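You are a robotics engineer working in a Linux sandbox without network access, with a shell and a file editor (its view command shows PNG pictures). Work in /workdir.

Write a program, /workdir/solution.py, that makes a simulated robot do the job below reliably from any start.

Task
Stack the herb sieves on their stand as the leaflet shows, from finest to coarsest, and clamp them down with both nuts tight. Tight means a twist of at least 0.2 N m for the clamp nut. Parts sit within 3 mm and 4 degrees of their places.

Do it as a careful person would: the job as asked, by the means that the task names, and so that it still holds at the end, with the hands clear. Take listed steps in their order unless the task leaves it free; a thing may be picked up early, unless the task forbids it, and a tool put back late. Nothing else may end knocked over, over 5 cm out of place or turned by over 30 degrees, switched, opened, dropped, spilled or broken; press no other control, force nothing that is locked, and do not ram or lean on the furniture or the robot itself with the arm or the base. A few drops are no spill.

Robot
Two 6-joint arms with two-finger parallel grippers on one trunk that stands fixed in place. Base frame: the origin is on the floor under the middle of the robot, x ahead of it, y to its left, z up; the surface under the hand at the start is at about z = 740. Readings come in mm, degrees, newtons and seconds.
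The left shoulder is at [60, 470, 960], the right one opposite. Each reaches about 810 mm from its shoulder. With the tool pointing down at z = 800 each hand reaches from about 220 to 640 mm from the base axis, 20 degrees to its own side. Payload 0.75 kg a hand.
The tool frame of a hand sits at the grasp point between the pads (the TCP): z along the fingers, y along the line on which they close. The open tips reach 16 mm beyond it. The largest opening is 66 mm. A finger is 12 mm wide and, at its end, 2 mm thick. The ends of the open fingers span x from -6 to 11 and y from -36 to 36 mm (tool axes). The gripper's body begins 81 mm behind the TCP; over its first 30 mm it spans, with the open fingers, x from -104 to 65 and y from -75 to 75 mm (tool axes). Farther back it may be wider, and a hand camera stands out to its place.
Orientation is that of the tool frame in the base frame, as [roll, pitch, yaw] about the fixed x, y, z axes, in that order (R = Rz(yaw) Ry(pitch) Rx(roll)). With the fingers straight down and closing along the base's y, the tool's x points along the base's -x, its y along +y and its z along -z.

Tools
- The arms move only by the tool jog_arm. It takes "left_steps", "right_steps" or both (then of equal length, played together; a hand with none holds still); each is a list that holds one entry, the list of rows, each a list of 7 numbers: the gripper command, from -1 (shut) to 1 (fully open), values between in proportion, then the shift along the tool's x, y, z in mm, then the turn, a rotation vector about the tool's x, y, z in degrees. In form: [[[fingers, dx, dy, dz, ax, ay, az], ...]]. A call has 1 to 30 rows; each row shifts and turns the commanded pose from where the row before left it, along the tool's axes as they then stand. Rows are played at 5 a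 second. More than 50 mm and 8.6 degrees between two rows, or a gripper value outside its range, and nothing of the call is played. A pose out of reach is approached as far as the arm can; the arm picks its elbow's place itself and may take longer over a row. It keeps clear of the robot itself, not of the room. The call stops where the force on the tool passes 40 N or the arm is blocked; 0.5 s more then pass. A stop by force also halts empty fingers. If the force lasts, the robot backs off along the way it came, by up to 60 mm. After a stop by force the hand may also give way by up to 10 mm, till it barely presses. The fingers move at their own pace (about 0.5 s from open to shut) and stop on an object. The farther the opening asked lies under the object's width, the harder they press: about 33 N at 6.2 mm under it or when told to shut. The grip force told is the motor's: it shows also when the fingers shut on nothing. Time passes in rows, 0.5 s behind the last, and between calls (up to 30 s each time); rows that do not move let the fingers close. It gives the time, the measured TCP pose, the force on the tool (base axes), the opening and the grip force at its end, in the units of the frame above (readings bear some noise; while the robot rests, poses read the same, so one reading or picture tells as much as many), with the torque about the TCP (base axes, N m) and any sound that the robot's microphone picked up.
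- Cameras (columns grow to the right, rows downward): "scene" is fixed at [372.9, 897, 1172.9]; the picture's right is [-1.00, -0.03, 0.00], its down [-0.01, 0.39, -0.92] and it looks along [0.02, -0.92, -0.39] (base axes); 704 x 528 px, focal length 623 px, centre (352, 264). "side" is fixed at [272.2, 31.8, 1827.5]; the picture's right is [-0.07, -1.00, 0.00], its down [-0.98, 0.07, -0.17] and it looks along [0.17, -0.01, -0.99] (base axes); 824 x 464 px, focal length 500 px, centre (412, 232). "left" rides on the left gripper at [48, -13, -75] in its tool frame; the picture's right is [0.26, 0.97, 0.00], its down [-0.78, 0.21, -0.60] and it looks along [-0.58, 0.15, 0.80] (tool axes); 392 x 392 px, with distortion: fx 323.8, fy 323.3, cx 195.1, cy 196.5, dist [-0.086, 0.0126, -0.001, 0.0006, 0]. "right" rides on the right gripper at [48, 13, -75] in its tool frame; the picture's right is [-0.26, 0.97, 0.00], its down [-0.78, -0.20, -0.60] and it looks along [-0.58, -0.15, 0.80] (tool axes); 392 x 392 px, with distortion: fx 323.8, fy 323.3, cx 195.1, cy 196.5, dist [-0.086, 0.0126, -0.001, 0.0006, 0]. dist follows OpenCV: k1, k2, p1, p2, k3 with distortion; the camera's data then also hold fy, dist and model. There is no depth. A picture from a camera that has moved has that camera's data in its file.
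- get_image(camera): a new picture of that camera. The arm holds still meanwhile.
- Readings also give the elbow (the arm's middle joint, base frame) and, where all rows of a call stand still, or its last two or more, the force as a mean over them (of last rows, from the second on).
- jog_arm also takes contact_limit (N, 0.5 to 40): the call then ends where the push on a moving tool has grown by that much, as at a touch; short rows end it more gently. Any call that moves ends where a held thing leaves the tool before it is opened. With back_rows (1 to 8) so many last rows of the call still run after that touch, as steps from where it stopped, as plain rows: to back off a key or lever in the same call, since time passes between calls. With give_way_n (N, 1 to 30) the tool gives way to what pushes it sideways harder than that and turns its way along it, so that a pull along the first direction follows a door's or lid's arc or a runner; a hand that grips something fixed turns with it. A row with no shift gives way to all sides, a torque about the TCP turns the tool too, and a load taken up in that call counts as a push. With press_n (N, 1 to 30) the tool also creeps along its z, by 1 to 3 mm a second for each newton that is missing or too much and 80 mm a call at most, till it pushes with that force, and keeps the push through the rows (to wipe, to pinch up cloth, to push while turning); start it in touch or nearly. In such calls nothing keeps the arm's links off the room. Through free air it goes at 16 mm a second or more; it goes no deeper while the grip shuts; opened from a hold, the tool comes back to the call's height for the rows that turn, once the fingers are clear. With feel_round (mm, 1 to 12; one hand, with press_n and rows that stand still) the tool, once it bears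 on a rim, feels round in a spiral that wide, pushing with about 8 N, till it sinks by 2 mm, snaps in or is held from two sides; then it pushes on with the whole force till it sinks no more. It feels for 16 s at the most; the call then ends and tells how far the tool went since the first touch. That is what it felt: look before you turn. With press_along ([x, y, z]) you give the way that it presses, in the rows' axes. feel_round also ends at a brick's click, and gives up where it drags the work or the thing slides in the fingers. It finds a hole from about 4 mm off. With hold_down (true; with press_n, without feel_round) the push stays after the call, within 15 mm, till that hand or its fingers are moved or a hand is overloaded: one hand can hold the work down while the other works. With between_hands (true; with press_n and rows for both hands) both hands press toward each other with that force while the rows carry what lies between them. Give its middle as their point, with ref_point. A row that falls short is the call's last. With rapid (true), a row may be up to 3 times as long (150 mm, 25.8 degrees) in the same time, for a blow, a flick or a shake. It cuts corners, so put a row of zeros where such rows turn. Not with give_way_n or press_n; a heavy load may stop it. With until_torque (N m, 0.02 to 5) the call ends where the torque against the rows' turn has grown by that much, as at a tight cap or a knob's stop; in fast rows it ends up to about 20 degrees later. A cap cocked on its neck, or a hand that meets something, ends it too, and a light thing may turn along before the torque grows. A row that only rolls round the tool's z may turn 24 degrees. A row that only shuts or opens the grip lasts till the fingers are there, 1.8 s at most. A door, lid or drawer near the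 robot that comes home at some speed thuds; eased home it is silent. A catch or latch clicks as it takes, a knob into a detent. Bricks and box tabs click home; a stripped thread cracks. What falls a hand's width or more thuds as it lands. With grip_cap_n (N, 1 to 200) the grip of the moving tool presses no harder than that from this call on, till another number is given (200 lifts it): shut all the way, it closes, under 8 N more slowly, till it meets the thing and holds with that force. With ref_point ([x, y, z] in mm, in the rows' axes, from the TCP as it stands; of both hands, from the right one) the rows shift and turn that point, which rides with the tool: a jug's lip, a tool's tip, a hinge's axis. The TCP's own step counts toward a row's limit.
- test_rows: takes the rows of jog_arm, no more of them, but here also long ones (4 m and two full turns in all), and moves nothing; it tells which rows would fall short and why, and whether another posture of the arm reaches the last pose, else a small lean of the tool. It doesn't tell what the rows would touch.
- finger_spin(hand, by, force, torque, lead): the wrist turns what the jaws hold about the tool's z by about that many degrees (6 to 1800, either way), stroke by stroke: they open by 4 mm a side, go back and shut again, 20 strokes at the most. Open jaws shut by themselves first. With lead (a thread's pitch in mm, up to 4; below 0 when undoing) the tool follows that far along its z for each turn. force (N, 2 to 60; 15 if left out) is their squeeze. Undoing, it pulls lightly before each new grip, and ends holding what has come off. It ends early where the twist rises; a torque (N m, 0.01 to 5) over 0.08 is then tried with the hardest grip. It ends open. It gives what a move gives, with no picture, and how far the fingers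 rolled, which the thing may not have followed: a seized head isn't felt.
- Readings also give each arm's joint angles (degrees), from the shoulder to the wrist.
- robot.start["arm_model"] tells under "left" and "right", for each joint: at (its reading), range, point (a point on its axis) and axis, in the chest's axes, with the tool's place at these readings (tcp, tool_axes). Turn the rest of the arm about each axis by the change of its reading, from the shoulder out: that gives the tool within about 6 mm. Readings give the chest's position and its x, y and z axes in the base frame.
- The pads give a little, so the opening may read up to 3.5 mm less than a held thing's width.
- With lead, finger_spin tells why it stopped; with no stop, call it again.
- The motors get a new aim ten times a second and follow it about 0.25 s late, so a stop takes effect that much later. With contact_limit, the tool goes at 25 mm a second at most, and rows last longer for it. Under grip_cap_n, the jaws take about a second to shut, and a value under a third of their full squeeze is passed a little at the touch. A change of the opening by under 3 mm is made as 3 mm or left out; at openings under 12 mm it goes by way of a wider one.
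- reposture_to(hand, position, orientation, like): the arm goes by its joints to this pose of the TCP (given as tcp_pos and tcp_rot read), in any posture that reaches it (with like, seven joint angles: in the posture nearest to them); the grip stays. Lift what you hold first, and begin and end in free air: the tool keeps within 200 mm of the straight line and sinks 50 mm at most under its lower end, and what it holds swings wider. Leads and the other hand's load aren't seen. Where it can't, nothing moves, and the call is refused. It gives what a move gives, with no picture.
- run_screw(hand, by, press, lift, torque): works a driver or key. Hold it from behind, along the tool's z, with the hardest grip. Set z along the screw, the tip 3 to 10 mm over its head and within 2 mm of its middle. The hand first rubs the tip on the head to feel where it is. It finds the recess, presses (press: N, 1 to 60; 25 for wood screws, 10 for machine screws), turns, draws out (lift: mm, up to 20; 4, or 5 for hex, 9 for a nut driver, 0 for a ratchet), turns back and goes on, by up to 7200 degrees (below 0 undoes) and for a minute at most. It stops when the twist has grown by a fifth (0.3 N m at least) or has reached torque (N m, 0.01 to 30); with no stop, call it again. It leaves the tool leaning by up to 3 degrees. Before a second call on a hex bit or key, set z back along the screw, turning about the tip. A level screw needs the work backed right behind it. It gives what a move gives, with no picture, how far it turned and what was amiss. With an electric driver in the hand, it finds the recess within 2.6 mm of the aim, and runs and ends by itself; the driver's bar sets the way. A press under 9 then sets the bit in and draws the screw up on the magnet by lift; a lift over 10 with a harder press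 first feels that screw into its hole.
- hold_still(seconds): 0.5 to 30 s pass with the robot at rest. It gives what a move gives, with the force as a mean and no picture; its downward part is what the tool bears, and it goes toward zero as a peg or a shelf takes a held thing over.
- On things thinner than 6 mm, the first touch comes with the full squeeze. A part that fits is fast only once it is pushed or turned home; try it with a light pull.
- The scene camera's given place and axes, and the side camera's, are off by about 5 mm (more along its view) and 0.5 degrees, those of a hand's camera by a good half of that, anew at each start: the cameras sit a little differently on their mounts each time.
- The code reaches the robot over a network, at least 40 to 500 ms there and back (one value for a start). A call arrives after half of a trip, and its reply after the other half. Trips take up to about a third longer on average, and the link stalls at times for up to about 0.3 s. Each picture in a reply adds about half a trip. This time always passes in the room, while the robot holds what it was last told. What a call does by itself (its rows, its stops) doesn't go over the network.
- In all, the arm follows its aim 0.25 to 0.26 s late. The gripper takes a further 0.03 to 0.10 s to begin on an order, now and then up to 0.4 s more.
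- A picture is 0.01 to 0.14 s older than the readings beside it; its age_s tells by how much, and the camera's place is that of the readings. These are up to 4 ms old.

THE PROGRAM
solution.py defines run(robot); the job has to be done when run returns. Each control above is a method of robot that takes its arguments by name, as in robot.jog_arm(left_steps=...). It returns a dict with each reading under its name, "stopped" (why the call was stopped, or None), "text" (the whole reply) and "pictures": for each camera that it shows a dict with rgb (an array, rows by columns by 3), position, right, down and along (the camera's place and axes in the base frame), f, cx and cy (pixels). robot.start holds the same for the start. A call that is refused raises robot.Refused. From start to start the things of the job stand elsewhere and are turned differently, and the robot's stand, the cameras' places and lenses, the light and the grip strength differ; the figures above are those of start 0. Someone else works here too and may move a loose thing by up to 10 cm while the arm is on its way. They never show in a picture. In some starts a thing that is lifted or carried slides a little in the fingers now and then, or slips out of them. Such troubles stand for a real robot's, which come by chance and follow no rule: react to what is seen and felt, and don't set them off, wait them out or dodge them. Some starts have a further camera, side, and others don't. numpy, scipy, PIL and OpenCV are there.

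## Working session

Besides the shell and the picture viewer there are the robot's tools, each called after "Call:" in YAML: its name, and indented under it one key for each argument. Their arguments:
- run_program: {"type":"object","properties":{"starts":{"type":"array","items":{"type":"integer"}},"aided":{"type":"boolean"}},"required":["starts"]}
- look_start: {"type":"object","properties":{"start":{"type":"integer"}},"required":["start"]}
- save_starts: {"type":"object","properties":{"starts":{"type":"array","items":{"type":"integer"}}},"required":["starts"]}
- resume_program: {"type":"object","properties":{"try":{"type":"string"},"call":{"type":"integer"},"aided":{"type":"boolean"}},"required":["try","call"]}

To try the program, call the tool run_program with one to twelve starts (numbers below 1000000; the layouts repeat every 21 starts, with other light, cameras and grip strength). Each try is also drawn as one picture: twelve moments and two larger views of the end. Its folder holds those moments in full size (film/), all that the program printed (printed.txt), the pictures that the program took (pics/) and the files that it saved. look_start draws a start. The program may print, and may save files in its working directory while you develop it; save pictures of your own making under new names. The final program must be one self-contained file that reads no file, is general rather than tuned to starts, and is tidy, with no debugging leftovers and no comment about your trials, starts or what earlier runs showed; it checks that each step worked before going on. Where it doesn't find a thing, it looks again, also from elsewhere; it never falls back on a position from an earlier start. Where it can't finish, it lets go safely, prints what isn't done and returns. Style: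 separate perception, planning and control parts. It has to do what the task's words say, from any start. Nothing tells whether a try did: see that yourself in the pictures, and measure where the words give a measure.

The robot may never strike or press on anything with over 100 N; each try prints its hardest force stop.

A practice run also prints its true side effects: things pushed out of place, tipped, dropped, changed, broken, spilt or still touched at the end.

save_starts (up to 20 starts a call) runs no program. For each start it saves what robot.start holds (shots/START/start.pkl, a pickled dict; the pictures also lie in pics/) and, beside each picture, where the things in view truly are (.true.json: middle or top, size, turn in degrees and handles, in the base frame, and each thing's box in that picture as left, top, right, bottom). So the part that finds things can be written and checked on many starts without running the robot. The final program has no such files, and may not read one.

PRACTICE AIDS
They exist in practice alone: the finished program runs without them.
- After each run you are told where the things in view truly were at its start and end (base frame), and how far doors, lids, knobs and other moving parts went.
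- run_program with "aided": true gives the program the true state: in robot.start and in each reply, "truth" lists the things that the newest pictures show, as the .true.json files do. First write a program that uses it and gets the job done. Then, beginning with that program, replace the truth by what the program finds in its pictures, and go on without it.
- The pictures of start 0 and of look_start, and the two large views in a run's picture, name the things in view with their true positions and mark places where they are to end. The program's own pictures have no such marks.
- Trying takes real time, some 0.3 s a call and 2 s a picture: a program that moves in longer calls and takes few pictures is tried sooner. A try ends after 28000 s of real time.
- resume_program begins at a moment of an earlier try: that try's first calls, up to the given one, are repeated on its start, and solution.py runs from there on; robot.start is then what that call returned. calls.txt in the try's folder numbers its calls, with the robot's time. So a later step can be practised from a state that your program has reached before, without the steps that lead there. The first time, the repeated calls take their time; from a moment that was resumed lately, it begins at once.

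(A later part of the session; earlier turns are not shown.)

View /tmp/v.png

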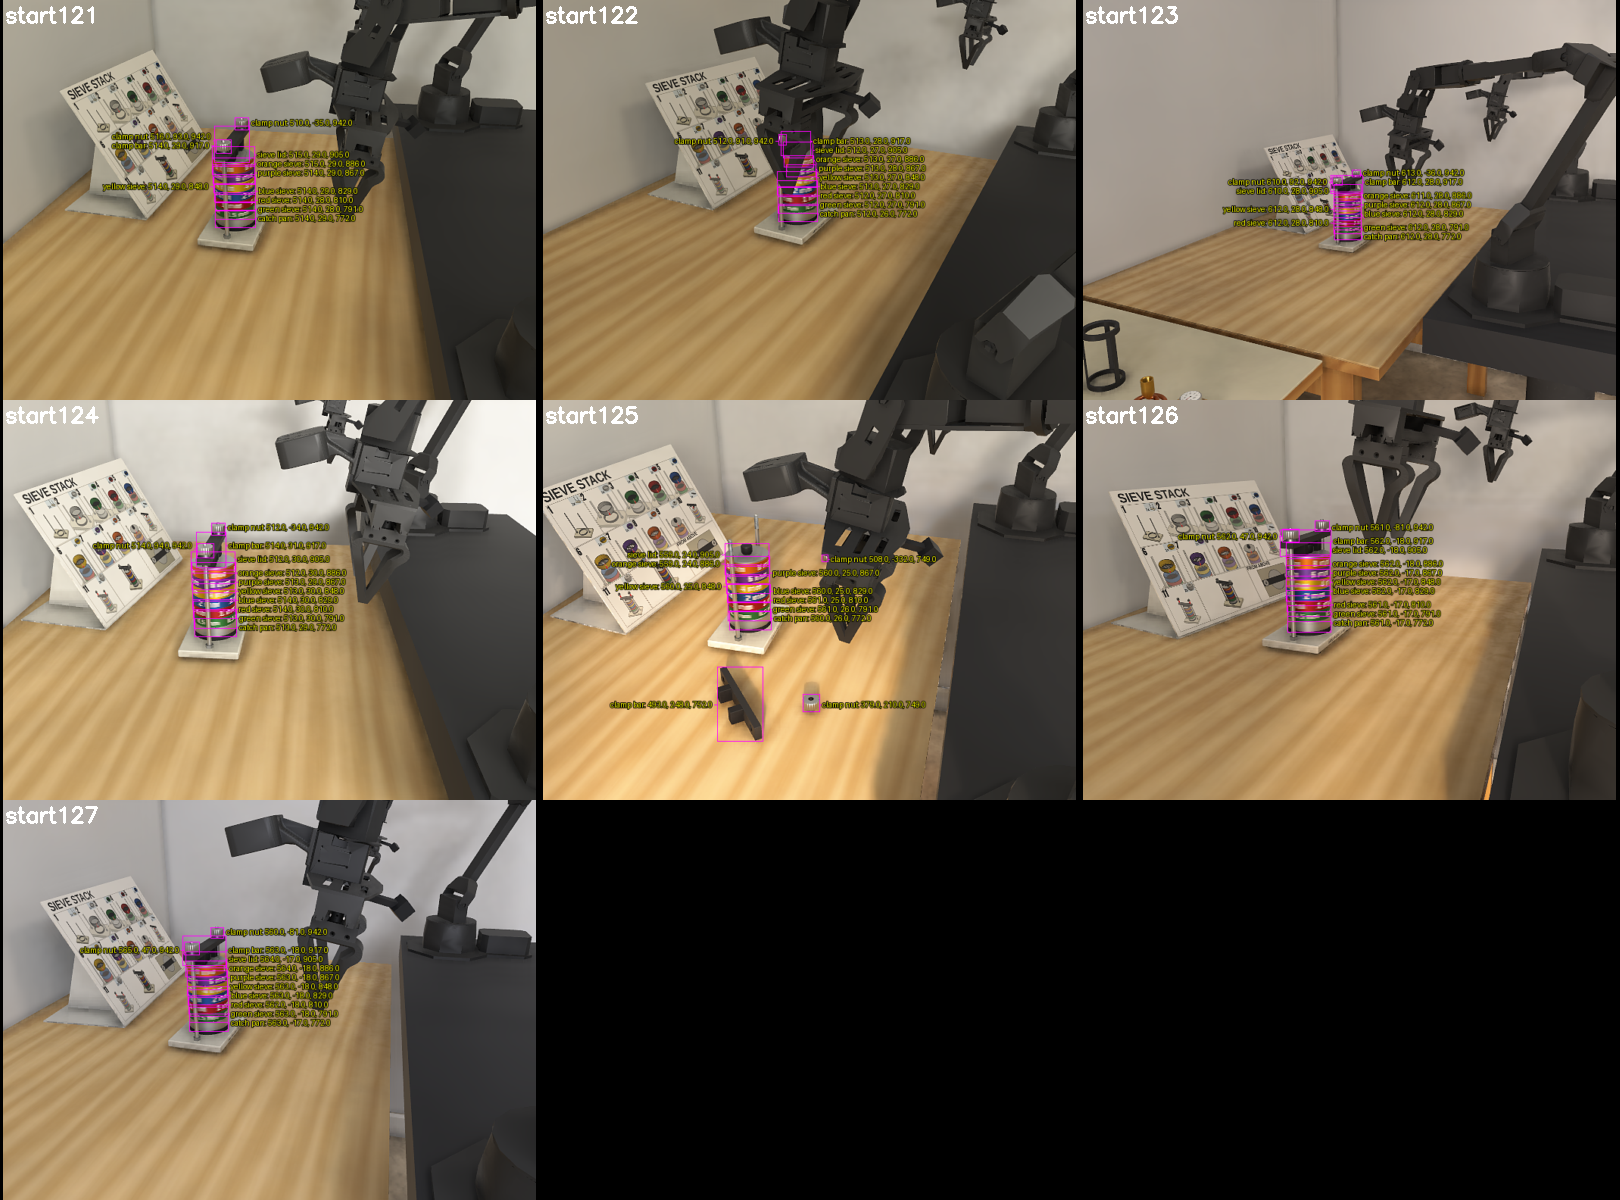

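```bash
cd /workdir && cat src/p0_head.py && sed -n 1,330p src/p1_see.py
```

```text
"""Stack the herb sieves on their stand, finest first, and clamp them with the bar and both nuts.

The file has four parts: perception (finds things and calibrates the arms with the hand cameras),
planning (grips and collision-free paths), control (moves the soft arms) and the job itself.
Lengths are in mm and angles in degrees. Poses are 4x4 matrices in the base frame.
"""
import collections
import contextlib
import copy
import heapq
import itertools
import math

import cv2
import numpy as np
from scipy import ndimage

# ---------------------------------------------------------------------------------------------
# The things of the job. A part's frame is at the middle of its underside, z up, x along it.
# ---------------------------------------------------------------------------------------------

TABLE = 740.0
SIEVES = ("green", "red", "blue", "yellow", "purple", "orange")  # 0.5, 1, 2, 4, 6 and 8 mm mesh
STACK_ORDER, CLAMP = ("pan",) + SIEVES + ("lid",), ("bar", "nut")
RING_RADIUS, RING_BORE, RING_HEIGHT, RIM_BEVEL = 39.0, 36.5, 26.0, 0.7  # the pan and the sieves
SKIRT_RADIUS, SKIRT_HEIGHT, SKIRT_BEVEL = 34.6, 7.0, 1.2
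LID_EDGE, LID_TOP, KNOB_RADIUS, KNOB_TOP = 9.4, 10.0, 10.3, 27.0
BAR_LENGTH, BAR_WIDTH, BEAM_BOTTOM, BAR_TOP, BAR_BORE = 160.0, 24.0, 21.0, 31.4, 4.8
NUT_RADIUS, NUT_HEIGHT, NUT_BORE, KNURL_BOTTOM, KNURL_TOP, COLLAR_RADIUS = 12.8, 18.0, 4.1, 6.0, 16.8, 8.0
PLATE_LENGTH, PLATE_WIDTH, PLATE_BOTTOM, PLATE_TOP = 162.7, 108.4, 6.0, 17.8
SEAT_RADIUS, SEAT_TOP = 40.5, 26.0
ROD_OFFSET, ROD_RADIUS, ROD_TOP = 64.0, 4.0, 214.0
LEVELS = {kind: (RING_HEIGHT - SKIRT_HEIGHT) * (count + 1) for count, kind in enumerate(STACK_ORDER)}  # over the table
LEVELS["bar"] = LEVELS["lid"] + LID_TOP
LEVELS["nut"] = 200.0  # where it meets the thread
NUT_DOWN, THREAD_PITCH = 192.4, 1.25  # where it meets the bar

# The robot
SHOULDER = np.array([60.0, 470.0, 0.0])  # the left one, from the chest
UPPER_ARM, FOREARM, HAND, ELBOW_SET = 305.9, 300.0, 199.7, 11.3
FINGER_TIP, PAD_MIDDLE, WIDE_OPEN = 16.0, 2.5, 66.0

# ---------------------------------------------------------------------------------------------
# Geometry
# ---------------------------------------------------------------------------------------------


def pose(rotation=np.eye(3), place=(0, 0, 0)):
    matrix = np.eye(4)
    matrix[:3, :3], matrix[:3, 3] = rotation, place
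    return matrix


def shift(x=0.0, y=0.0, z=0.0):
    return pose(place=(x, y, z))


def turn(axis, angle):
    """Rotation about the x, y or z axis (0, 1, 2)."""
    c, s = math.cos(math.radians(angle)), math.sin(math.radians(angle))
    i, j = (axis + 1) % 3, (axis + 2) % 3
    matrix = np.eye(4)
    matrix[i, i], matrix[i, j], matrix[j, i], matrix[j, j] = c, -s, s, c
    return matrix


def nudge(step):
    """The pose that a shift and a rotation vector make."""
    return pose(cv2.Rodrigues(np.radians(np.asarray(step[3:], float)))[0], step[:3])


def rotation_vector(matrix):
    axis = np.array([matrix[2, 1] - matrix[1, 2], matrix[0, 2] - matrix[2, 0], matrix[1, 0] - matrix[0, 1]]) / 2
    sine = np.linalg.norm(axis)
    return axis * math.degrees(math.atan2(sine, (np.trace(matrix[:3, :3]) - 1) / 2)) / max(sine, 1e-12)


def inverse(matrix):
    return pose(matrix[:3, :3].T, -matrix[:3, :3].T @ matrix[:3, 3])


def transform(matrix, points):
    return np.asarray(points, float) @ matrix[:3, :3].T + matrix[:3, 3]


def difference(start, goal):
    """The shift and the rotation vector from one pose to another, in base axes."""
    return np.r_[goal[:3, 3] - start[:3, 3], rotation_vector(goal @ inverse(start))]


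def between(start, goal, share):
    """The pose a share of the straight way from one pose to another."""
    step = difference(start, goal) * share
    return pose((nudge(step) @ start)[:3, :3], start[:3, 3] + step[:3])


def within(error, tolerances):
    return np.linalg.norm(error[:2] / tolerances[:2]) < 1 and (np.abs(error) < tolerances).all()


def standing(x, y, z=TABLE, yaw=0.0):
    return shift(x, y, z) @ turn(2, yaw)


def yaw_of(matrix):
    return math.degrees(math.atan2(matrix[1, 0], matrix[0, 0]))


def lean_of(matrix):
    return math.degrees(math.acos(min(1.0, matrix[2, 2])))


def bearing(vector):
    return math.degrees(math.atan2(vector[1], vector[0]))


def wrap(angle, period=360.0):
    return (angle + period / 2) % period - period / 2


def unit(vectors):
    return vectors / (np.linalg.norm(vectors, axis=-1, keepdims=True) + 1e-12)


def ramp(value, zero, one):
    return np.clip((value - zero) / (one - zero), 0, 1)


class Failure(Exception):
    """A step did not work."""


class NoWay(Failure):
    """An arm has no way to get to a pose, and has stayed where it was."""


# ---------------------------------------------------------------------------------------------
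# Perception: colours, outlines and the fit of outlines to pictures
# ---------------------------------------------------------------------------------------------

WOOD_FROM_GREY = np.array([0.18, -0.35])  # log(R/G) and log(B/G) of the table, less those of grey
PAINTS = {  # hue, its half range and the least saturation, in the same log colour plane
    "red": (-9, 22, 0.55), "orange": (-55, 14, 0.75), "yellow": (-84, 12, 0.68),
    "green": (-140, 35, 0.3), "blue": (140, 35, 0.28), "purple": (52, 35, 0.28)}
GAMMA = 2.2


def log_colour(rgb):
    logs = np.log(cv2.GaussianBlur(rgb.astype(np.float32), (0, 0), 0.9) + 4)
    return logs[..., 0] - logs[..., 1], logs[..., 2] - logs[..., 1], logs.max(-1)


def wood_colour(views):
    """The commonest colour of the table right in front of the robot. It gives the colour cast of these views' camera."""
    floor = np.array(list(itertools.product(range(280, 560, 4), range(-260, 261, 4), [TABLE])))
    reds, blues = np.arange(0.06, 0.44, 0.01), np.arange(-0.68, -0.24, 0.01)
    counts = 0
    for view in views:
        red, blue, light = sample(np.dstack(log_colour(view.rgb)), view.pixels(floor)[view.sees(floor)]).T
        lit = light > math.log(50)
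        counts = counts + np.histogram2d(red[lit], blue[lit], [reds, blues])[0]
    i, j = np.unravel_index(ndimage.gaussian_filter(counts, 1.5).argmax(), counts.shape)
    return np.array([reds[i], blues[j]]) + 0.005


def sample(image, pixels):
    """Bilinear samples of an image at an array of pixel places."""
    flat = np.clip(pixels, -1e4, 1e4).astype(np.float32).reshape(-1, 2)
    count = len(flat)
    flat = np.vstack([flat, np.zeros((512 - count % 512, 2), np.float32)]).reshape(-1, 512, 2)
    values = cv2.remap(image, flat, None, cv2.INTER_LINEAR, borderMode=cv2.BORDER_REPLICATE)
    return values.reshape((-1,) + image.shape[2:])[:count].reshape(pixels.shape[:-1] + image.shape[2:])


class Slack:
    """A small unknown correction of a pose (shift, rotation vector), with the spread expected of each part."""

    def __init__(self, *spread):
        self.spread = np.array(spread, float)
        self.value = np.zeros(6)


def matrix_of(link):
    return nudge(link.value) if isinstance(link, Slack) else link


def compose(chain):
    """The pose at the end of a chain of fixed poses and slacks."""
    matrix = np.eye(4)
    for link in chain:
        matrix = matrix @ matrix_of(link)
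    return matrix


class View:
    """One picture, with its lens, the chain that leads to its camera and its colour classes."""

    def __init__(self, picture, wood, hand, mount, opening):
        self.rgb, self.hand, self.chain, self.opening = picture["rgb"], hand, hand + mount, opening
        self.focal = np.array([picture["f"], picture.get("fy", picture["f"])])
        self.centre = np.array([picture["cx"], picture["cy"]])
        self.distortion = np.array(picture.get("dist", np.zeros(5)), float)
        self.size = np.array(self.rgb.shape[1::-1])
        red, blue, self.light = log_colour(self.rgb)
        self.red, self.blue = red - wood[0] + WOOD_FROM_GREY[0], blue - wood[1] + WOOD_FROM_GREY[1]
        on_wood = np.hypot(red - wood[0], blue - wood[1]) < 0.1
        self.light -= np.median(self.light[on_wood]) if on_wood.sum() > 500 else math.log(150)
        self.linear = cv2.GaussianBlur((self.rgb.astype(np.float32) / 255) ** GAMMA, (0, 0), 0.6)
        self.maps = {}
        self.hidden = np.zeros(self.rgb.shape[:2], np.float32)
        self.hidden = self.behind(*(transform(compose(hand), finger_hull(opening, side)) for side in (1, -1))).hidden

    def behind(self, *hulls):
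        """The same view, less what lies behind the convex hull of each set of points."""
        view = copy.copy(self)
        view.hidden = self.hidden.copy()
        for points in hulls:
            points = transform(inverse(compose(self.chain)), points)
            if (points[:, 2] > 12).any():
                corners = cv2.convexHull(np.round(self.project(points[points[:, 2] > 12])).astype(np.int32))
                cv2.polylines(cv2.fillConvexPoly(view.hidden, corners, 1.0), [corners], True, 1.0, 2)
        return view

    def map(self, name):
        """How well each pixel fits a colour class, from 0 to 1."""
        if name not in self.maps:
            saturation, lit = np.hypot(self.red, self.blue), ramp(self.light, -1.15, -0.75)
            if name == "dark":
                fits = (1 - lit) * ramp(saturation, 0.55, 0.35)
            elif name == "slate":  # the bar, which is dark but for a sheen on its top
                fits = np.maximum(self.map("dark"), ramp(self.light, -0.5, -0.72) * ramp(saturation, 0.27, 0.15))
            elif name == "grey":
                fits = lit * ramp(saturation, 0.27, 0.15)
            elif name == "wood":
                off = np.hypot(self.red - 0.2, (self.blue + 0.39) * 0.7)
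                fits = ramp(off, 0.2, 0.11) * ramp(self.light, -1.5, -1.1)
            else:
                hue, width, least = PAINTS[name]
                off = np.abs(wrap(np.degrees(np.arctan2(self.blue, self.red)) - hue))
                fits = ramp(off, width + 4, width - 4) * ramp(saturation, least - 0.1, least + 0.1)
                fits = fits * ramp(self.light, -2.4, -1.9)
            self.maps[name] = fits.astype(np.float32)
        return self.maps[name]

    def project(self, points):
        """The pixels of points given in the camera's frame."""
        depth = np.maximum(points[..., 2], 1.0)
        x, y = points[..., 0] / depth, points[..., 1] / depth
        k1, k2, p1, p2, k3 = self.distortion
        r2 = np.minimum(x * x + y * y, 2.0)
        gain = 1 + r2 * (k1 + r2 * (k2 + r2 * k3))
        bent = [x * gain + 2 * p1 * x * y + p2 * (r2 + 2 * x * x), y * gain + p1 * (r2 + 2 * y * y) + 2 * p2 * x * y]
        return np.stack(bent, -1) * self.focal + self.centre

    def pixels(self, points):
        """The pixels of points given in the base frame."""
        return self.project(transform(inverse(compose(self.chain)), points))

    def on_level(self, pixels, z):
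        """Where the rays of pixels meet a level plane."""
        lens = np.array([[self.focal[0], 0, self.centre[0]], [0, self.focal[1], self.centre[1]], [0, 0, 1]])
        flat = cv2.undistortPoints(np.asarray(pixels, float).reshape(-1, 1, 2), lens, self.distortion)[:, 0]
        camera = compose(self.chain)
        rays = np.c_[flat, np.ones(len(flat))] @ camera[:3, :3].T
        return camera[:3, 3] + rays * (z - camera[2, 3]) / np.minimum(rays[:, 2:], -1e-3)

    def shows(self, pixels):
        return ((pixels > 2) & (pixels < self.size - 3)).all(-1) & (sample(self.hidden, pixels) < 0.5)

    def sees(self, points):
        """Which of these points, given in the base frame, are in view."""
        return (transform(inverse(compose(self.chain)), points)[..., 2] > 50) & self.shows(self.pixels(points))


# A shape is a list of functions. Each takes the camera's place in the thing's frame and gives the points,
# tangents and outward directions of a piece of the outline, and the colour class just inside it (None: any).


def circle(radius, z, count):
    angles = (np.arange(count) + 0.5) * 2 * math.pi / count
    out = np.c_[np.cos(angles), np.sin(angles), np.zeros(count)]
    return out * radius + [0, 0, z], np.c_[-out[:, 1], out[:, 0], out[:, 2]], out


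def segment(start, end, out, step=4.0):
    start, end = np.array(start, float), np.array(end, float)
    count = max(2, int(np.linalg.norm(end - start) / step))
    points = start + (end - start) * ((np.arange(count) + 0.5) / count)[:, None]
    return points, np.tile(unit(end - start), (count, 1)), np.tile(np.array(out, float), (count, 1))


def joined(pieces, colour):
    pieces = pieces or [(np.zeros((0, 3)),) * 3]
    return tuple(np.vstack(arrays) for arrays in zip(*pieces)) + (colour,)


def line(start, end, out, colour, step=4.0):
    return lambda eye: segment(start, end, out, step) + (colour,)


def disc(radius, z, colour, count=72, at=(0, 0), hole=False):
    points, tangents, out = circle(radius, z, count)
    return lambda eye: (points + [*at, 0], tangents, -out if hole else out, colour)


def turned(rings, colour, count=72):
    """The round edges of a turned thing that lie on its silhouette. Rings are (radius, z)."""
    def piece(eye):
        pieces = []
        for radius, z in rings:
            points, tangents, out = circle(radius, z, count)
            across = unit(np.cross(tangents, points - eye))
            across *= np.sign((across * out).sum(1))[:, None]
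            outermost = np.ones(count, bool)
            for other_radius, other_z in rings:
                outermost &= (across * out).sum(1) * (other_radius - radius) + across[:, 2] * (other_z - z) < 1e-6
            pieces.append((points[outermost], tangents[outermost], across[outermost]))
        return joined(pieces, colour)
    return piece


def flanks(radius, low, high, colour, at=(0, 0), step=2.5):
    """The two straight sides of an upright cylinder."""
    def piece(eye):
        towards = eye[:2] - at
        if np.linalg.norm(towards) < radius * 1.05:
            return joined([], colour)
        half = math.degrees(math.acos(radius / np.linalg.norm(towards)))
        outs = [turn(2, bearing(towards) + side * half)[:3, 0] for side in (1, -1)]
        return joined([segment(out * radius + [*at, low], out * radius + [*at, high], out, step) for out in outs], colour)
    return piece


def block(length, width, low, high, colour):
    """The edges of a box that lie on its silhouette."""
    middle, half, axes = np.array([0, 0, (low + high) / 2]), np.array([length, width, high - low]) / 2, np.eye(3)

    def piece(eye):
        pieces, towards = [], eye - middle
        for i, a, b in itertools.product(range(3), (-1, 1), (-1, 1)):
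            j, k = (i + 1) % 3, (i + 2) % 3
            if (a * towards[j] > half[j]) != (b * towards[k] > half[k]):
                centre, along = middle + a * half[j] * axes[j] + b * half[k] * axes[k], (half[i] - 1) * axes[i]
                pieces.append(segment(centre - along, centre + along, a * axes[j] + b * axes[k]))
        return joined(pieces, colour)
    return piece


def near_arc(radius, z, colour, hole=False, within=math.inf):
    """The half of a round edge that faces the camera, if that is within a distance."""
    points, tangents, out = circle(radius, z, 96)

    def piece(eye):
        facing = (((eye - points) * out).sum(1) > 0) & (np.linalg.norm(eye) < within)
        return points[facing], tangents[facing], out[facing] * (-1 if hole else 1), colour
    return piece


def seam(colour):
    """Where a part meets the ring under it, known by that ring's colour. A sieve's own is broken up there by its label."""
    def piece(eye):
        points, tangents, _, _ = near_arc(RING_RADIUS, SKIRT_HEIGHT, None)(eye)
        return points, tangents, np.tile([0.0, 0.0, 1.0], (len(points), 1)), colour
    return piece


WALL = [(RING_RADIUS - RIM_BEVEL, RING_HEIGHT), (RING_RADIUS, RING_HEIGHT - RIM_BEVEL), (RING_RADIUS, SKIRT_HEIGHT)]
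SKIRT = [(SKIRT_RADIUS, SKIRT_BEVEL), (SKIRT_RADIUS - SKIRT_BEVEL, 0)]
COVER = [(RING_RADIUS, LID_EDGE), (RING_RADIUS, SKIRT_HEIGHT)]
KNURL = [(COLLAR_RADIUS, 0), (NUT_RADIUS, KNURL_BOTTOM), (NUT_RADIUS, KNURL_TOP), (NUT_RADIUS - 0.9, NUT_HEIGHT)]
KNOB = turned([(KNOB_RADIUS - 1.2, LID_TOP + 0.8), (KNOB_RADIUS, KNOB_TOP - 2.5), (KNOB_RADIUS - 2.5, KNOB_TOP)], "dark", 24)
PLATE = block(PLATE_LENGTH, PLATE_WIDTH, PLATE_BOTTOM, PLATE_TOP, "grey")
SEAT = turned([(SEAT_RADIUS, PLATE_TOP), (SEAT_RADIUS, SEAT_TOP)], "dark")
SHAFT = [flanks(ROD_RADIUS, PLATE_TOP + 10, LEVELS["bar"] + BEAM_BOTTOM, None, step=4.0)]
THREAD = [flanks(ROD_RADIUS, LEVELS["bar"] + BAR_TOP, ROD_TOP - 2, None, step=2.0)]


def ring_outline(colour, skirt):
    return [turned(WALL + skirt, colour, 96), flanks(RING_RADIUS, SKIRT_HEIGHT + 1, RING_HEIGHT - 1, colour, step=1.5)]


def ring_edges(colour, skirt):
    """All the edges of a sieve or the pan that show from near by."""
    rim = [near_arc(RING_BORE, RING_HEIGHT, colour, hole=True), near_arc(*WALL[0], None, within=140)]
    return ring_outline(colour, skirt) + rim


def lid_edges(skirt):
    return [turned(COVER + skirt, None, 96), near_arc(*COVER[0], None, within=140), KNOB]


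SHAPES = {  # the outlines by which things are found on the table
    **{colour: ring_outline(colour, SKIRT) for colour in SIEVES},
    "pan": [disc(RING_RADIUS, RING_HEIGHT, "grey")],
    "lid": [disc(RING_RADIUS, LID_EDGE, "grey"), KNOB],
    "bar": [block(BAR_LENGTH, BAR_WIDTH, BEAM_BOTTOM, BAR_TOP, "slate")],
    "nut": [disc(NUT_RADIUS, KNURL_TOP, "grey", 36)],
    "stand": [PLATE, SEAT]}
DETAILS = {  # the edges by which they are measured from near by
    **SHAPES, **{colour: ring_edges(colour, SKIRT) for colour in SIEVES}, "pan": ring_edges(None, SKIRT), "lid": lid_edges(SKIRT),
    "bar": [block(BAR_LENGTH, BAR_WIDTH, BEAM_BOTTOM, BAR_TOP, None)]
           + [disc(BAR_BORE, BAR_TOP, None, 16, (x, 0), hole=True) for x in (ROD_OFFSET, -ROD_OFFSET)],
    "nut": [turned(KNURL, None, 48), flanks(NUT_RADIUS, KNURL_BOTTOM, KNURL_TOP, None, step=1.5),
            near_arc(NUT_RADIUS, KNURL_TOP, "grey"), disc(NUT_BORE, NUT_HEIGHT, None, 36, hole=True)]}
NESTED = {  # those that are left of them in the stack
    **DETAILS, **{colour: ring_edges(colour, []) for colour in SIEVES}, "pan": ring_edges(None, []), "lid": lid_edges([])}
SEATED = {**NESTED, **{kind: NESTED[kind] + [seam(under)] for under, kind in zip(SIEVES, STACK_ORDER[2:])}}


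def finger_section(z):
    """A finger's front edge, back edge (tool x) and thickness at a place along the tool."""
    return -2.4 - 0.35 * (FINGER_TIP - z), 7.2 + 0.21 * (FINGER_TIP - z), 3.0 + 0.41 * (FINGER_TIP - z)


def finger_hull(opening, side):
    """Points that enclose one finger, with a little margin, in the tool's frame."""
    z = np.linspace(FINGER_TIP + 0.7, -58.0, 16)
    front, back, thickness = finger_section(z)
    return np.vstack([np.c_[x, side * (opening / 2 + y) + 0 * z, z]
                      for x in (front - 0.8, back + 0.8) for y in (-0.7, thickness + 3)])


def finger_shape(opening):
    """The two long edges of each finger that the hand's own camera sees against the table."""
    edges = [((-3.3, 0.45, 13.4), (-18.5, 4.6, -30.2), (-1, -1, 0)), ((7.8, 6.6, 12.8), (17.2, 24.9, -32.0), (1, 1, 0))]
    aside = np.array([0, opening / 2, 0])
    return [line((start + aside) * mirror, (end + aside) * mirror, out * mirror, "finger", 2.0)
            for start, end, out in edges for mirror in np.array([[1, 1, 1], [1, -1, 1]])]


class Sighting:
    """A shape at the end of a chain, as one view shows it."""

    def __init__(self, view, shape, chain):
        self.view, self.shape, self.chain = view, shape, chain
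        self.points, self.expected = np.zeros((0, 3)), 0

    def in_camera(self):
        return inverse(compose(self.view.chain)) @ compose(self.chain)

    def outline(self):
        """Each piece's points, their pixels and the outward directions in the picture, and its colour class."""
        relative, view = self.in_camera(), self.view
        eye = inverse(relative)[:3, 3]
        for piece in self.shape:
            points, tangents, out, colour = piece(eye)
            across = unit(np.cross(tangents, points - eye))
            across *= np.sign((across * out).sum(1))[:, None]
            pixels, ahead, beside = (view.project(transform(relative, points + 0.1 * d)) for d in (0, tangents, across))
            normals = unit((ahead - pixels)[:, ::-1] * [-1, 1])
            normals *= np.sign((normals * (beside - pixels)).sum(1))[:, None]
            front = transform(relative, points)[:, 2] > 15
            yield points[front], pixels[front], normals[front], colour

    def corners(self):
        """The outline's points in the base frame."""
        return transform(compose(self.chain), np.vstack([piece[0] for piece in self.outline()]))

    def probe(self, width):
        """Looks across the outline, up to width pixels each way, for edges with the right colour inside.

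        Gives the points' pixels, and for each point and offset the exact offset, quality and contrast of an edge there.
        """
        view, pieces = self.view, []
        offsets = np.arange(-width - 2.5, width + 2.51, 0.5)
        for points, pixels, normals, colour in self.outline():
```

```bash
cd /workdir && sed -n 331,700p src/p1_see.py
```

```text
            shown = view.shows(pixels)
            points, pixels, normals = points[shown], pixels[shown], normals[shown]
            probes = pixels[:, None] + normals[:, None] * offsets[:, None]
            colours = sample(view.linear, probes)
            slope = np.linalg.norm(colours[:, 2:] - colours[:, :-2], axis=2)[:, 3:-3]
            before, peak, after = slope[:, :-2], slope[:, 1:-1], slope[:, 2:]
            contrast = peak / (np.linalg.norm(colours, axis=2)[:, 5:-5] + 0.02)
            quality = (peak >= before) * (peak > after) * ramp(contrast, 0.02, 0.08) * view.shows(probes[:, 5:-5])
            if colour:
                member = sample(view.map(colour), probes)
                quality = quality * (member[:, :-10] + member[:, 2:-8]) * (2 - member[:, 10:] - member[:, 8:-2]) / 4
            exact = offsets[5:-5] + np.clip(0.25 * (before - after) / np.minimum(before - 2 * peak + after, -1e-9), -0.3, 0.3)
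            pieces.append((points, normals, pixels, exact, quality, contrast))
        self.points, self.normals, *found = (np.concatenate(arrays) for arrays in zip(*pieces))
        self.edges, self.expected = found[0], len(self.points)
        return found

    def match(self, width):
        """Pairs each point of the outline with the likeliest edge near it."""
        pixels, exact, quality, contrast = self.probe(width)
        best = np.arange(len(pixels)), (quality * np.sqrt(contrast) * np.exp(-0.5 * (exact / width) ** 2)).argmax(1)
        good = quality[best] > 0.15
        self.edges = (pixels + self.normals * exact[best][:, None])[good]
        self.points, self.normals, self.weights = self.points[good], self.normals[good], quality[best][good]

    def misfit(self, relative, moved=0.0):
        return ((self.view.project(transform(relative, self.points + moved)) - self.edges) * self.normals).sum(1)

    def hits(self):
        return int((np.abs(self.misfit(self.in_camera())) < 1.2).sum()) if len(self.points) else 0

    def linearised(self, slacks):
        """The points' misfits, and how they change with each part of these slacks, counted in spreads."""
        relative = self.in_camera()
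        misfit = self.misfit(relative)
        slope = np.array([self.misfit(relative, step) - misfit for step in np.eye(3) * 0.01]).T * 100
        levers, to_thing = np.zeros((6, 6 * len(slacks))), inverse(compose(self.chain))
        for sign, chain in ((1, self.chain), (-1, self.view.chain)):
            frame = to_thing
            for link in chain:
                frame = frame @ matrix_of(link)
                if isinstance(link, Slack) and link in slacks:
                    axes, lever = frame[:3, :3], np.zeros((6, 6))
                    lever[:3, :3], lever[3:, 3:], lever[:3, 3:] = axes, axes, np.radians(np.cross(frame[:3, 3], axes.T).T)
                    levers[:, 6 * slacks.index(link):][:, :6] += sign * lever * link.spread
        return misfit, np.c_[slope, np.radians(np.cross(self.points, slope))] @ levers

    def trust(self):
        """The weight of one point. Neighbours err alike, so an outline counts for at most 40 points of 0.5 px."""
        return min(1.0, 40 / max(len(self.points), 1)) / 0.5 ** 2


def in_spreads(slacks):
    return np.concatenate([slack.value / np.maximum(slack.spread, 1e-9) for slack in slacks])


def move_slacks(slacks, step):
    for slack, part in zip(slacks, step.reshape(-1, 6)):
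        slack.value = slack.value + slack.spread * part


def adjust(sightings, slacks, scales):
    """Sets the slacks so that the outlines meet the edges matched to them. One robust step for each scale (px)."""
    for scale in scales:
        normal, pull = np.eye(6 * len(slacks)), in_spreads(slacks)
        for sighting in sightings:
            if len(sighting.points):
                misfit, jacobian = sighting.linearised(slacks)
                weights = sighting.trust() * sighting.weights / (1 + (misfit / scale) ** 2) ** 2
                normal += jacobian.T @ (jacobian * weights[:, None])
                pull += jacobian.T @ (weights * misfit)
        move_slacks(slacks, -np.linalg.solve(normal, pull))


def seek(sightings, slacks, width, scatter=1.0, trials=300):
    """Tries many settings of the slacks, so as not to settle on the wrong one of several like edges."""
    jacobians, nearest, qualities, trusts = [], [], [], []
    for sighting in sightings:
        _, exact, quality, contrast = sighting.probe(width)
        if sighting.expected:
            quality = quality * ramp(contrast, -0.15, 0.25)
            distance = np.abs(np.arange(-width, width + 0.1, 0.5)[:, None] - exact[:, None])
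            best = (quality[:, None] / (1 + distance ** 2)).argmax(2)
            jacobians.append(sighting.linearised(slacks)[1])
            nearest.append(np.take_along_axis(exact, best, 1))
            qualities.append(np.take_along_axis(quality, best, 1))
            trusts.append(np.full(sighting.expected, sighting.trust()))
    if not jacobians:
        return
    jacobian, nearest, quality, trust = (np.concatenate(arrays) for arrays in (jacobians, nearest, qualities, trusts))
    start = in_spreads(slacks)
    steps = np.random.default_rng(0).normal(size=(trials, len(start))) * np.linspace(0, 1.5 * scatter, trials)[:, None]
    solver = np.linalg.inv(0.5 * jacobian.T @ (jacobian * trust[:, None]) + np.eye(len(start)))
    for scale in np.geomspace(width / 3, 0.9, 16):
        offsets = steps @ jacobian.T
        cells = np.arange(len(trust)), np.clip(np.round(2 * (offsets + width)).astype(int), 0, nearest.shape[1] - 1)
        misfit = nearest[cells] - offsets
        weights = trust * quality[cells] / (1 + (misfit / scale) ** 2) ** 2
        steps += ((weights * misfit) @ jacobian - start - steps) @ solver
    move_slacks(slacks, steps[(0.5 * weights.sum(1) - 0.5 * ((start + steps) ** 2).sum(1)).argmax()])


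def fit(sightings, slacks, widths=(6, 3, 2)):
    """Matches and adjusts in turn, with ever narrower searches."""
    for width in widths:
        for sighting in sightings:
            sighting.match(width)
        adjust(sightings, slacks, [width, max(0.7, width * 0.4)])


def home_in(sightings, slacks, width):
    """Finds the best of all nearby fits."""
    seek(sightings, slacks, width)
    seek(sightings, slacks, 5, scatter=0.3)
    fit(sightings, slacks, (2, 2))


def home_in_from(starts, sightings, slacks):
    """Homes in from one start of the first slack after another, till a fit is convincing, and keeps the best."""
    fits, others = [], [slack.value for slack in slacks[1:]]
    for start in starts:
        for slack, value in zip(slacks, [np.array(start, float)] + others):
            slack.value = value
        home_in(sightings, slacks, 20)
        score = sum(sighting.hits() for sighting in sightings) - in_spreads(slacks) @ in_spreads(slacks)
        fits.append((score, [slack.value for slack in slacks]))
        if all(shown_well(sighting, share=0.9, least=0) for sighting in sightings):
            break
    for slack, value in zip(slacks, max(fits, key=lambda found: found[0])[1]):
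        slack.value = value
    fit(sightings, slacks, (2,))


def shown_well(*sightings, share=0.45, least=25):
    return sum(s.hits() for s in sightings) >= max(least, share * sum(s.expected for s in sightings))


PLAY = {  # how the parts may sit off their seats
    "ring": (1.2, 1.2, 0.2, 0.15, 0.15, 0), "bar": (0.7, 0.7, 0.7, 1, 1, 0.7), "nut": (0.3, 0.3, 0.5, 0.5, 0.5, 0)}


class StackFit:
    """The stand and the parts in their seats on it, and maybe one loose part, fitted to some views at once."""

    def __init__(self, views, place, seats):
        self.views, self.stand = views, [place, Slack(3, 3, 0.7, 0.15, 0.15, 1.5)]
        self.slacks = [self.stand[1]] + [view.hand[-2] for view in views]
        self.parts = [(kind, SEATED[kind], self.stand + [seat, Slack(*PLAY.get(kind, PLAY["ring"]))]) for kind, seat in seats]
        self.sightings, self.loose = [], []

    def layers(self, view):
        """Sightings of the parts and then of the stand, each less what hides it: that which is nearer to the camera's level."""
        eye, stand, thread = compose(view.chain), self.stand, TABLE + ROD_TOP
        layers = [(compose(chain)[2, 3] + (BAR_TOP + 5 if kind in CLAMP else 16), shape, chain)
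                  for kind, shape, chain in self.parts]
        for rod in (stand + [shift(x=offset)] for offset in (ROD_OFFSET, -ROD_OFFSET)):
            in_front = apart(compose(rod), eye) < apart(compose(stand), eye)
            layers += [(thread, THREAD, rod), (min(eye[2, 3], thread - 22) if in_front else 2, SHAFT, rod)]
        layers += [(1, [SEAT], stand), (0, [PLATE], stand)]
        sightings = {}
        for index, (_, shape, chain) in sorted(enumerate(layers), key=lambda layer: abs(layer[1][0] - eye[2, 3])):
            sightings[index] = Sighting(view, shape, chain)
            view = view.behind(sightings[index].corners())
        return [sightings[index] for index in range(len(layers))]

    def find(self, loose=None, slack=None, starts=()):
        """Does the fit and tells whether everything showed well. The loose part (kind, shape, chain) becomes the first."""
        slacks = self.slacks + [chain[-1] for _, _, chain in self.parts]
        if loose:
            self.parts.insert(0, loose)
            slacks.append(slack)
        seek([sighting for view in self.views for sighting in self.layers(view)[bool(loose):]], self.slacks, 12)
        if loose:
            home_in_from(starts, [self.layers(view)[0] for view in self.views], [slack, self.slacks[1]])
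        layers = [self.layers(view) for view in self.views]
        self.sightings, self.loose = sum(layers, []), [own[0] for own in layers if loose]
        fit(self.sightings, slacks, (4, 2, 2))
        if loose and not shown_well(*self.loose, share=0.3 if loose[0] in SIEVES else 0.45):  # a sieve's label hides its colour
            return False
        return shown_well(*self.sightings, least=80)

    def place(self, index=0):
        return compose(self.parts[index][2])

    def on_stand(self, index=0):
        """A part's pose in the stand's frame."""
        return inverse(compose(self.stand)) @ self.place(index)


# ---------------------------------------------------------------------------------------------
# Perception: finding the things
# ---------------------------------------------------------------------------------------------

BLOBS = {  # the colour class that gives a thing away, and the height and width of that patch
    **{colour: (colour, 16.0, 2 * RING_RADIUS) for colour in SIEVES},
    "pan": ("grey", RING_HEIGHT, 2 * RING_RADIUS), "lid": ("grey", LID_TOP, 2 * RING_RADIUS),
    "nut": ("grey", NUT_HEIGHT, 2 * NUT_RADIUS), "bar": ("slate", BAR_TOP - 5, BAR_LENGTH * 0.8),
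    "stand": ("dark", SEAT_TOP - 4, 2 * SEAT_RADIUS), "plate": ("grey", PLATE_TOP, PLATE_LENGTH)}
OBLONG = ("bar", "stand")


def seeds(view, kind):
    """Rough poses on the table of the patches that could be this kind of thing."""
    colour, height, width = BLOBS[kind]
    mask = ((view.map(colour) > 0.5) & (view.hidden < 0.5)).astype(np.uint8)
    stats = cv2.connectedComponentsWithStats(cv2.morphologyEx(mask, cv2.MORPH_CLOSE, np.ones((3, 3))))[2][1:]
    for left, top, columns, rows, area in stats:
        place = view.on_level([[left + columns / 2, top + rows / 2]], TABLE + height)[0]
        distance = np.linalg.norm(place - compose(view.chain)[:3, 3])
        size = width * view.focal[0] / distance
        if distance < 800 and 0.45 < max(columns, rows) / size < 1.9 and area > 0.04 * size ** 2:
            yield standing(place[0], place[1])


def slide_to_colours(view, shape, guess, reach, scales=(1.0,), yaws=(0.0,)):
    """The pose near a guess at which the outline best encloses its colours. Reach is in mm."""
    camera = compose(view.chain)
    middle = transform(inverse(camera), guess[:3, 3])
    reach = min(reach * view.focal[0] / max(middle[2], 30.0), 90.0)
    band = max(1.5, reach / 10)
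    moves = np.stack(np.meshgrid(*[np.linspace(-reach, reach, 15)] * 2), -1).reshape(-1, 2)
    best_score, best = -1.0, guess
    for yaw, scale in itertools.product(yaws, scales):
        trial = guess @ turn(2, yaw)
        trial[:3, 3] = transform(camera, middle / scale)
        score = np.zeros(len(moves))
        for _, pixels, normals, colour in Sighting(view, shape, [trial]).outline():
            if colour and len(pixels):
                probes, out = moves[:, None] + pixels[::2], band * normals[::2]
                member = view.map(colour)
                score += (sample(member, probes - out) * (1 - sample(member, probes + out)) * view.shows(probes)).sum(1)
        if score.max() > best_score:
            best_score, best = score.max(), trial
            aside = np.append(moves[score.argmax()] / view.focal * middle[2], 0)
            best[:3, 3] = transform(camera, (middle + aside) / scale)
    return best


def on_bar_sides(points):
    """How many points of the bar's outline lie on each of its ends, and how many on each of its long sides."""
    half = np.array([BAR_LENGTH, BAR_WIDTH]) / 2
    return np.array([(side * points[:, :2] > half - 0.5).sum(0) for side in (1, -1)]).T


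def looks_real(sighting, kind):
    """Whether enough of a fitted outline was found, with the table round it and the right inside."""
    view, pieces = sighting.view, list(sighting.outline())
    whole = sum(len(piece[0]) for piece in pieces)
    if sighting.expected < 0.5 * whole or sighting.hits() < max(14, 0.55 * sighting.expected):
        return False
    points, pixels, normals, _ = pieces[0]
    outside = pixels + normals * max(3.0, 0.08 * np.ptp(pixels, axis=0).max())
    if sample(view.map("wood"), outside)[view.shows(outside)].sum() < 0.2 * len(pixels):
        return False
    if kind == "bar":  # its long sides alone would fit anywhere along it, and one of them fits any dark strip
        shown, met = on_bar_sides(points[view.shows(pixels)]), on_bar_sides(sighting.points)
        ends, long_sides = in_view = shown >= 4
        return ends.any() and long_sides.all() and (met >= 0.5 * shown)[in_view].all() and shown_well(sighting, share=0.75)
    if kind in ("pan", "lid"):
        middle = view.pixels(transform(compose(sighting.chain), circle(5.0, KNOB_TOP - 3, 8)[0]))
        return view.shows(middle).all() and (sample(view.map("dark"), middle).mean() > 0.5) == (kind == "lid")
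    if kind == "nut":  # unlike a patch of mesh, it has an even face round a darker hole
        face, hole = (view.pixels(transform(compose(sighting.chain), circle(radius, NUT_HEIGHT, 24)[0])) for radius in (8.5, 0))
        light = sample(view.light, face)
        return sample(view.map("grey"), face).mean() > 0.8 and sample(view.light, hole)[0] < light.mean() - light.std() - 0.06
    return True


def sight(view, kind, guess, reach, calibrated=True, any_yaw=False):
    """Fits one thing that stands on the table near a guess. Gives the sighting, or None."""
    yaws = (np.arange(0, 180, 7.5) if any_yaw else (-6, 0, 6)) if kind in OBLONG else (0,)
    found = slide_to_colours(view, SHAPES[kind], guess, reach, (1.0,) if calibrated else (0.87, 1.0, 1.15), yaws)
    if calibrated:
        eye, ray = compose(view.chain)[:3, 3], found[:3, 3] - compose(view.chain)[:3, 3]
        found[:3, 3] = eye + ray * (guess[2, 3] - eye[2]) / min(ray[2], -1.0)
    loose = (1.0, 0.3, 0.3) if calibrated else (30.0, 4.0, 4.0)
    for along in sorted(range(-80, 81, 10), key=abs) if kind == "bar" else (0,):
        slack = Slack(25, 25, *loose, 8 * (kind in OBLONG))
        sighting = Sighting(view, SHAPES[kind], [found @ shift(along), slack])
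        fit([sighting], [slack], (8, 5, 3, 2))
        if looks_real(sighting, kind) and abs(slack.value[2]) < 4 * loose[0]:
            return sighting
    return None


def detect(view, kinds, calibrated=True):
    """All sightings of these kinds of things on the table in a view, as (kind, sighting)."""
    found = []
    for kind in kinds:
        for guess in seeds(view, kind):
            sighting = sight(view, kind, guess, 0.35 * BLOBS[kind][2], calibrated, any_yaw=True)
            if sighting and not any(kind == other and apart(place_of(sighting), place_of(seen)) < 15 for other, seen in found):
                found.append((kind, sighting))
    return found


def find_stack(view, seats):
    """The pose of the stand, wherever a view shows it with these parts in their seats, or None."""
    for guess in seeds(view, "plate"):
        for reach, yaws in ((70, np.arange(0, 180, 7.5)), (15, (-4, -2, 0, 2, 4))):
            x, y, _ = view.on_level(view.pixels(transform(guess, (0, 0, PLATE_TOP))), TABLE + PLATE_TOP)[0]
            guess = slide_to_colours(view, [PLATE], standing(x, y, yaw=yaw_of(guess)), reach, yaws=yaws)
        seen = StackFit([view], level(guess), seats)
        if seen.find():
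            return compose(seen.stand)
    return None


def place_of(sighting):
    return compose(sighting.chain)


def apart(a, b):
    return math.hypot(a[0, 3] - b[0, 3], a[1, 3] - b[1, 3])


def level(matrix, z=TABLE):
    return standing(matrix[0, 3], matrix[1, 3], z, yaw_of(matrix))


def agreeing(sightings, radius):
    """Groups sightings by place, the best supported group first."""
    groups = []
    while sightings:
        near = [[b for b in sightings if apart(place_of(a), place_of(b)) < radius] for a in sightings]
        groups.append(sorted(max(near, key=lambda group: sum(s.hits() for s in group)), key=Sighting.hits, reverse=True))
        sightings = [s for s in sightings if s not in groups[-1]]
    return groups


def sight_fingers(views):
    """Finds a hand's fingers against the wood in its own views. That tells how its camera sits."""
    views = sorted(views, key=lambda view: -view.map("wood")[view.size[1] // 4:].sum())[:5]
    steady = copy.copy(views[0])
    steady.linear, steady.hidden = np.median([view.linear for view in views], axis=0), 0 * steady.hidden
    steady.maps = {"finger": 1 - np.max([view.map("wood") * ramp(view.light, -0.7, -0.4) for view in views], axis=0)}
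    slack = Slack(0.4, 0.4, 0.8, 0.3, 0.3, 0.3)
    sighting = Sighting(steady, finger_shape(steady.opening), steady.hand + [slack])
    fit([sighting], [steady.chain[-2], slack], (28, 20, 12, 6, 3, 2))
    if not shown_well(sighting):
        raise Failure("a hand's camera does not show its fingers")
    return sighting


def calibrate(views, slacks, fixed, kinds, calibrated):
    """Fits the arms' slacks and the things' places to all views, and to the fixed sightings, at once.

    Gives the kind and pose of each thing found, and by how many sightings it beats any other place for it.
    """
    seen = [pair for view in views for pair in detect(view, kinds, calibrated)]
    things, sightings, slacks = [], list(fixed), slacks + [view.hand[-2] for view in views]
    for kind in kinds:
        groups, count = agreeing([s for k, s in seen if k == kind], 20 if calibrated else 150), 1 + (kind == "nut")
        for group in groups[:count]:
            chain = [level(place_of(group[0])), Slack(300, 300, 0, 0, 0, 30 * (kind in OBLONG))]
            for sighting in group:
                turned_by = yaw_of(place_of(sighting)) - yaw_of(chain[0])
                sighting.points = transform(turn(2, turned_by - wrap(turned_by, 180) * (kind in OBLONG)), sighting.points)
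                sighting.chain = chain
            things.append((kind, chain, len(group) - max(map(len, groups[count:]), default=0)))
            sightings += group
            slacks.append(chain[1])
    adjust(sightings, slacks, (4, 2) if calibrated else (200, 60, 20, 8, 4, 2))
    fit(sightings, slacks, (3, 2))
    return [(kind, compose(chain), lead) for kind, chain, lead in things]
```

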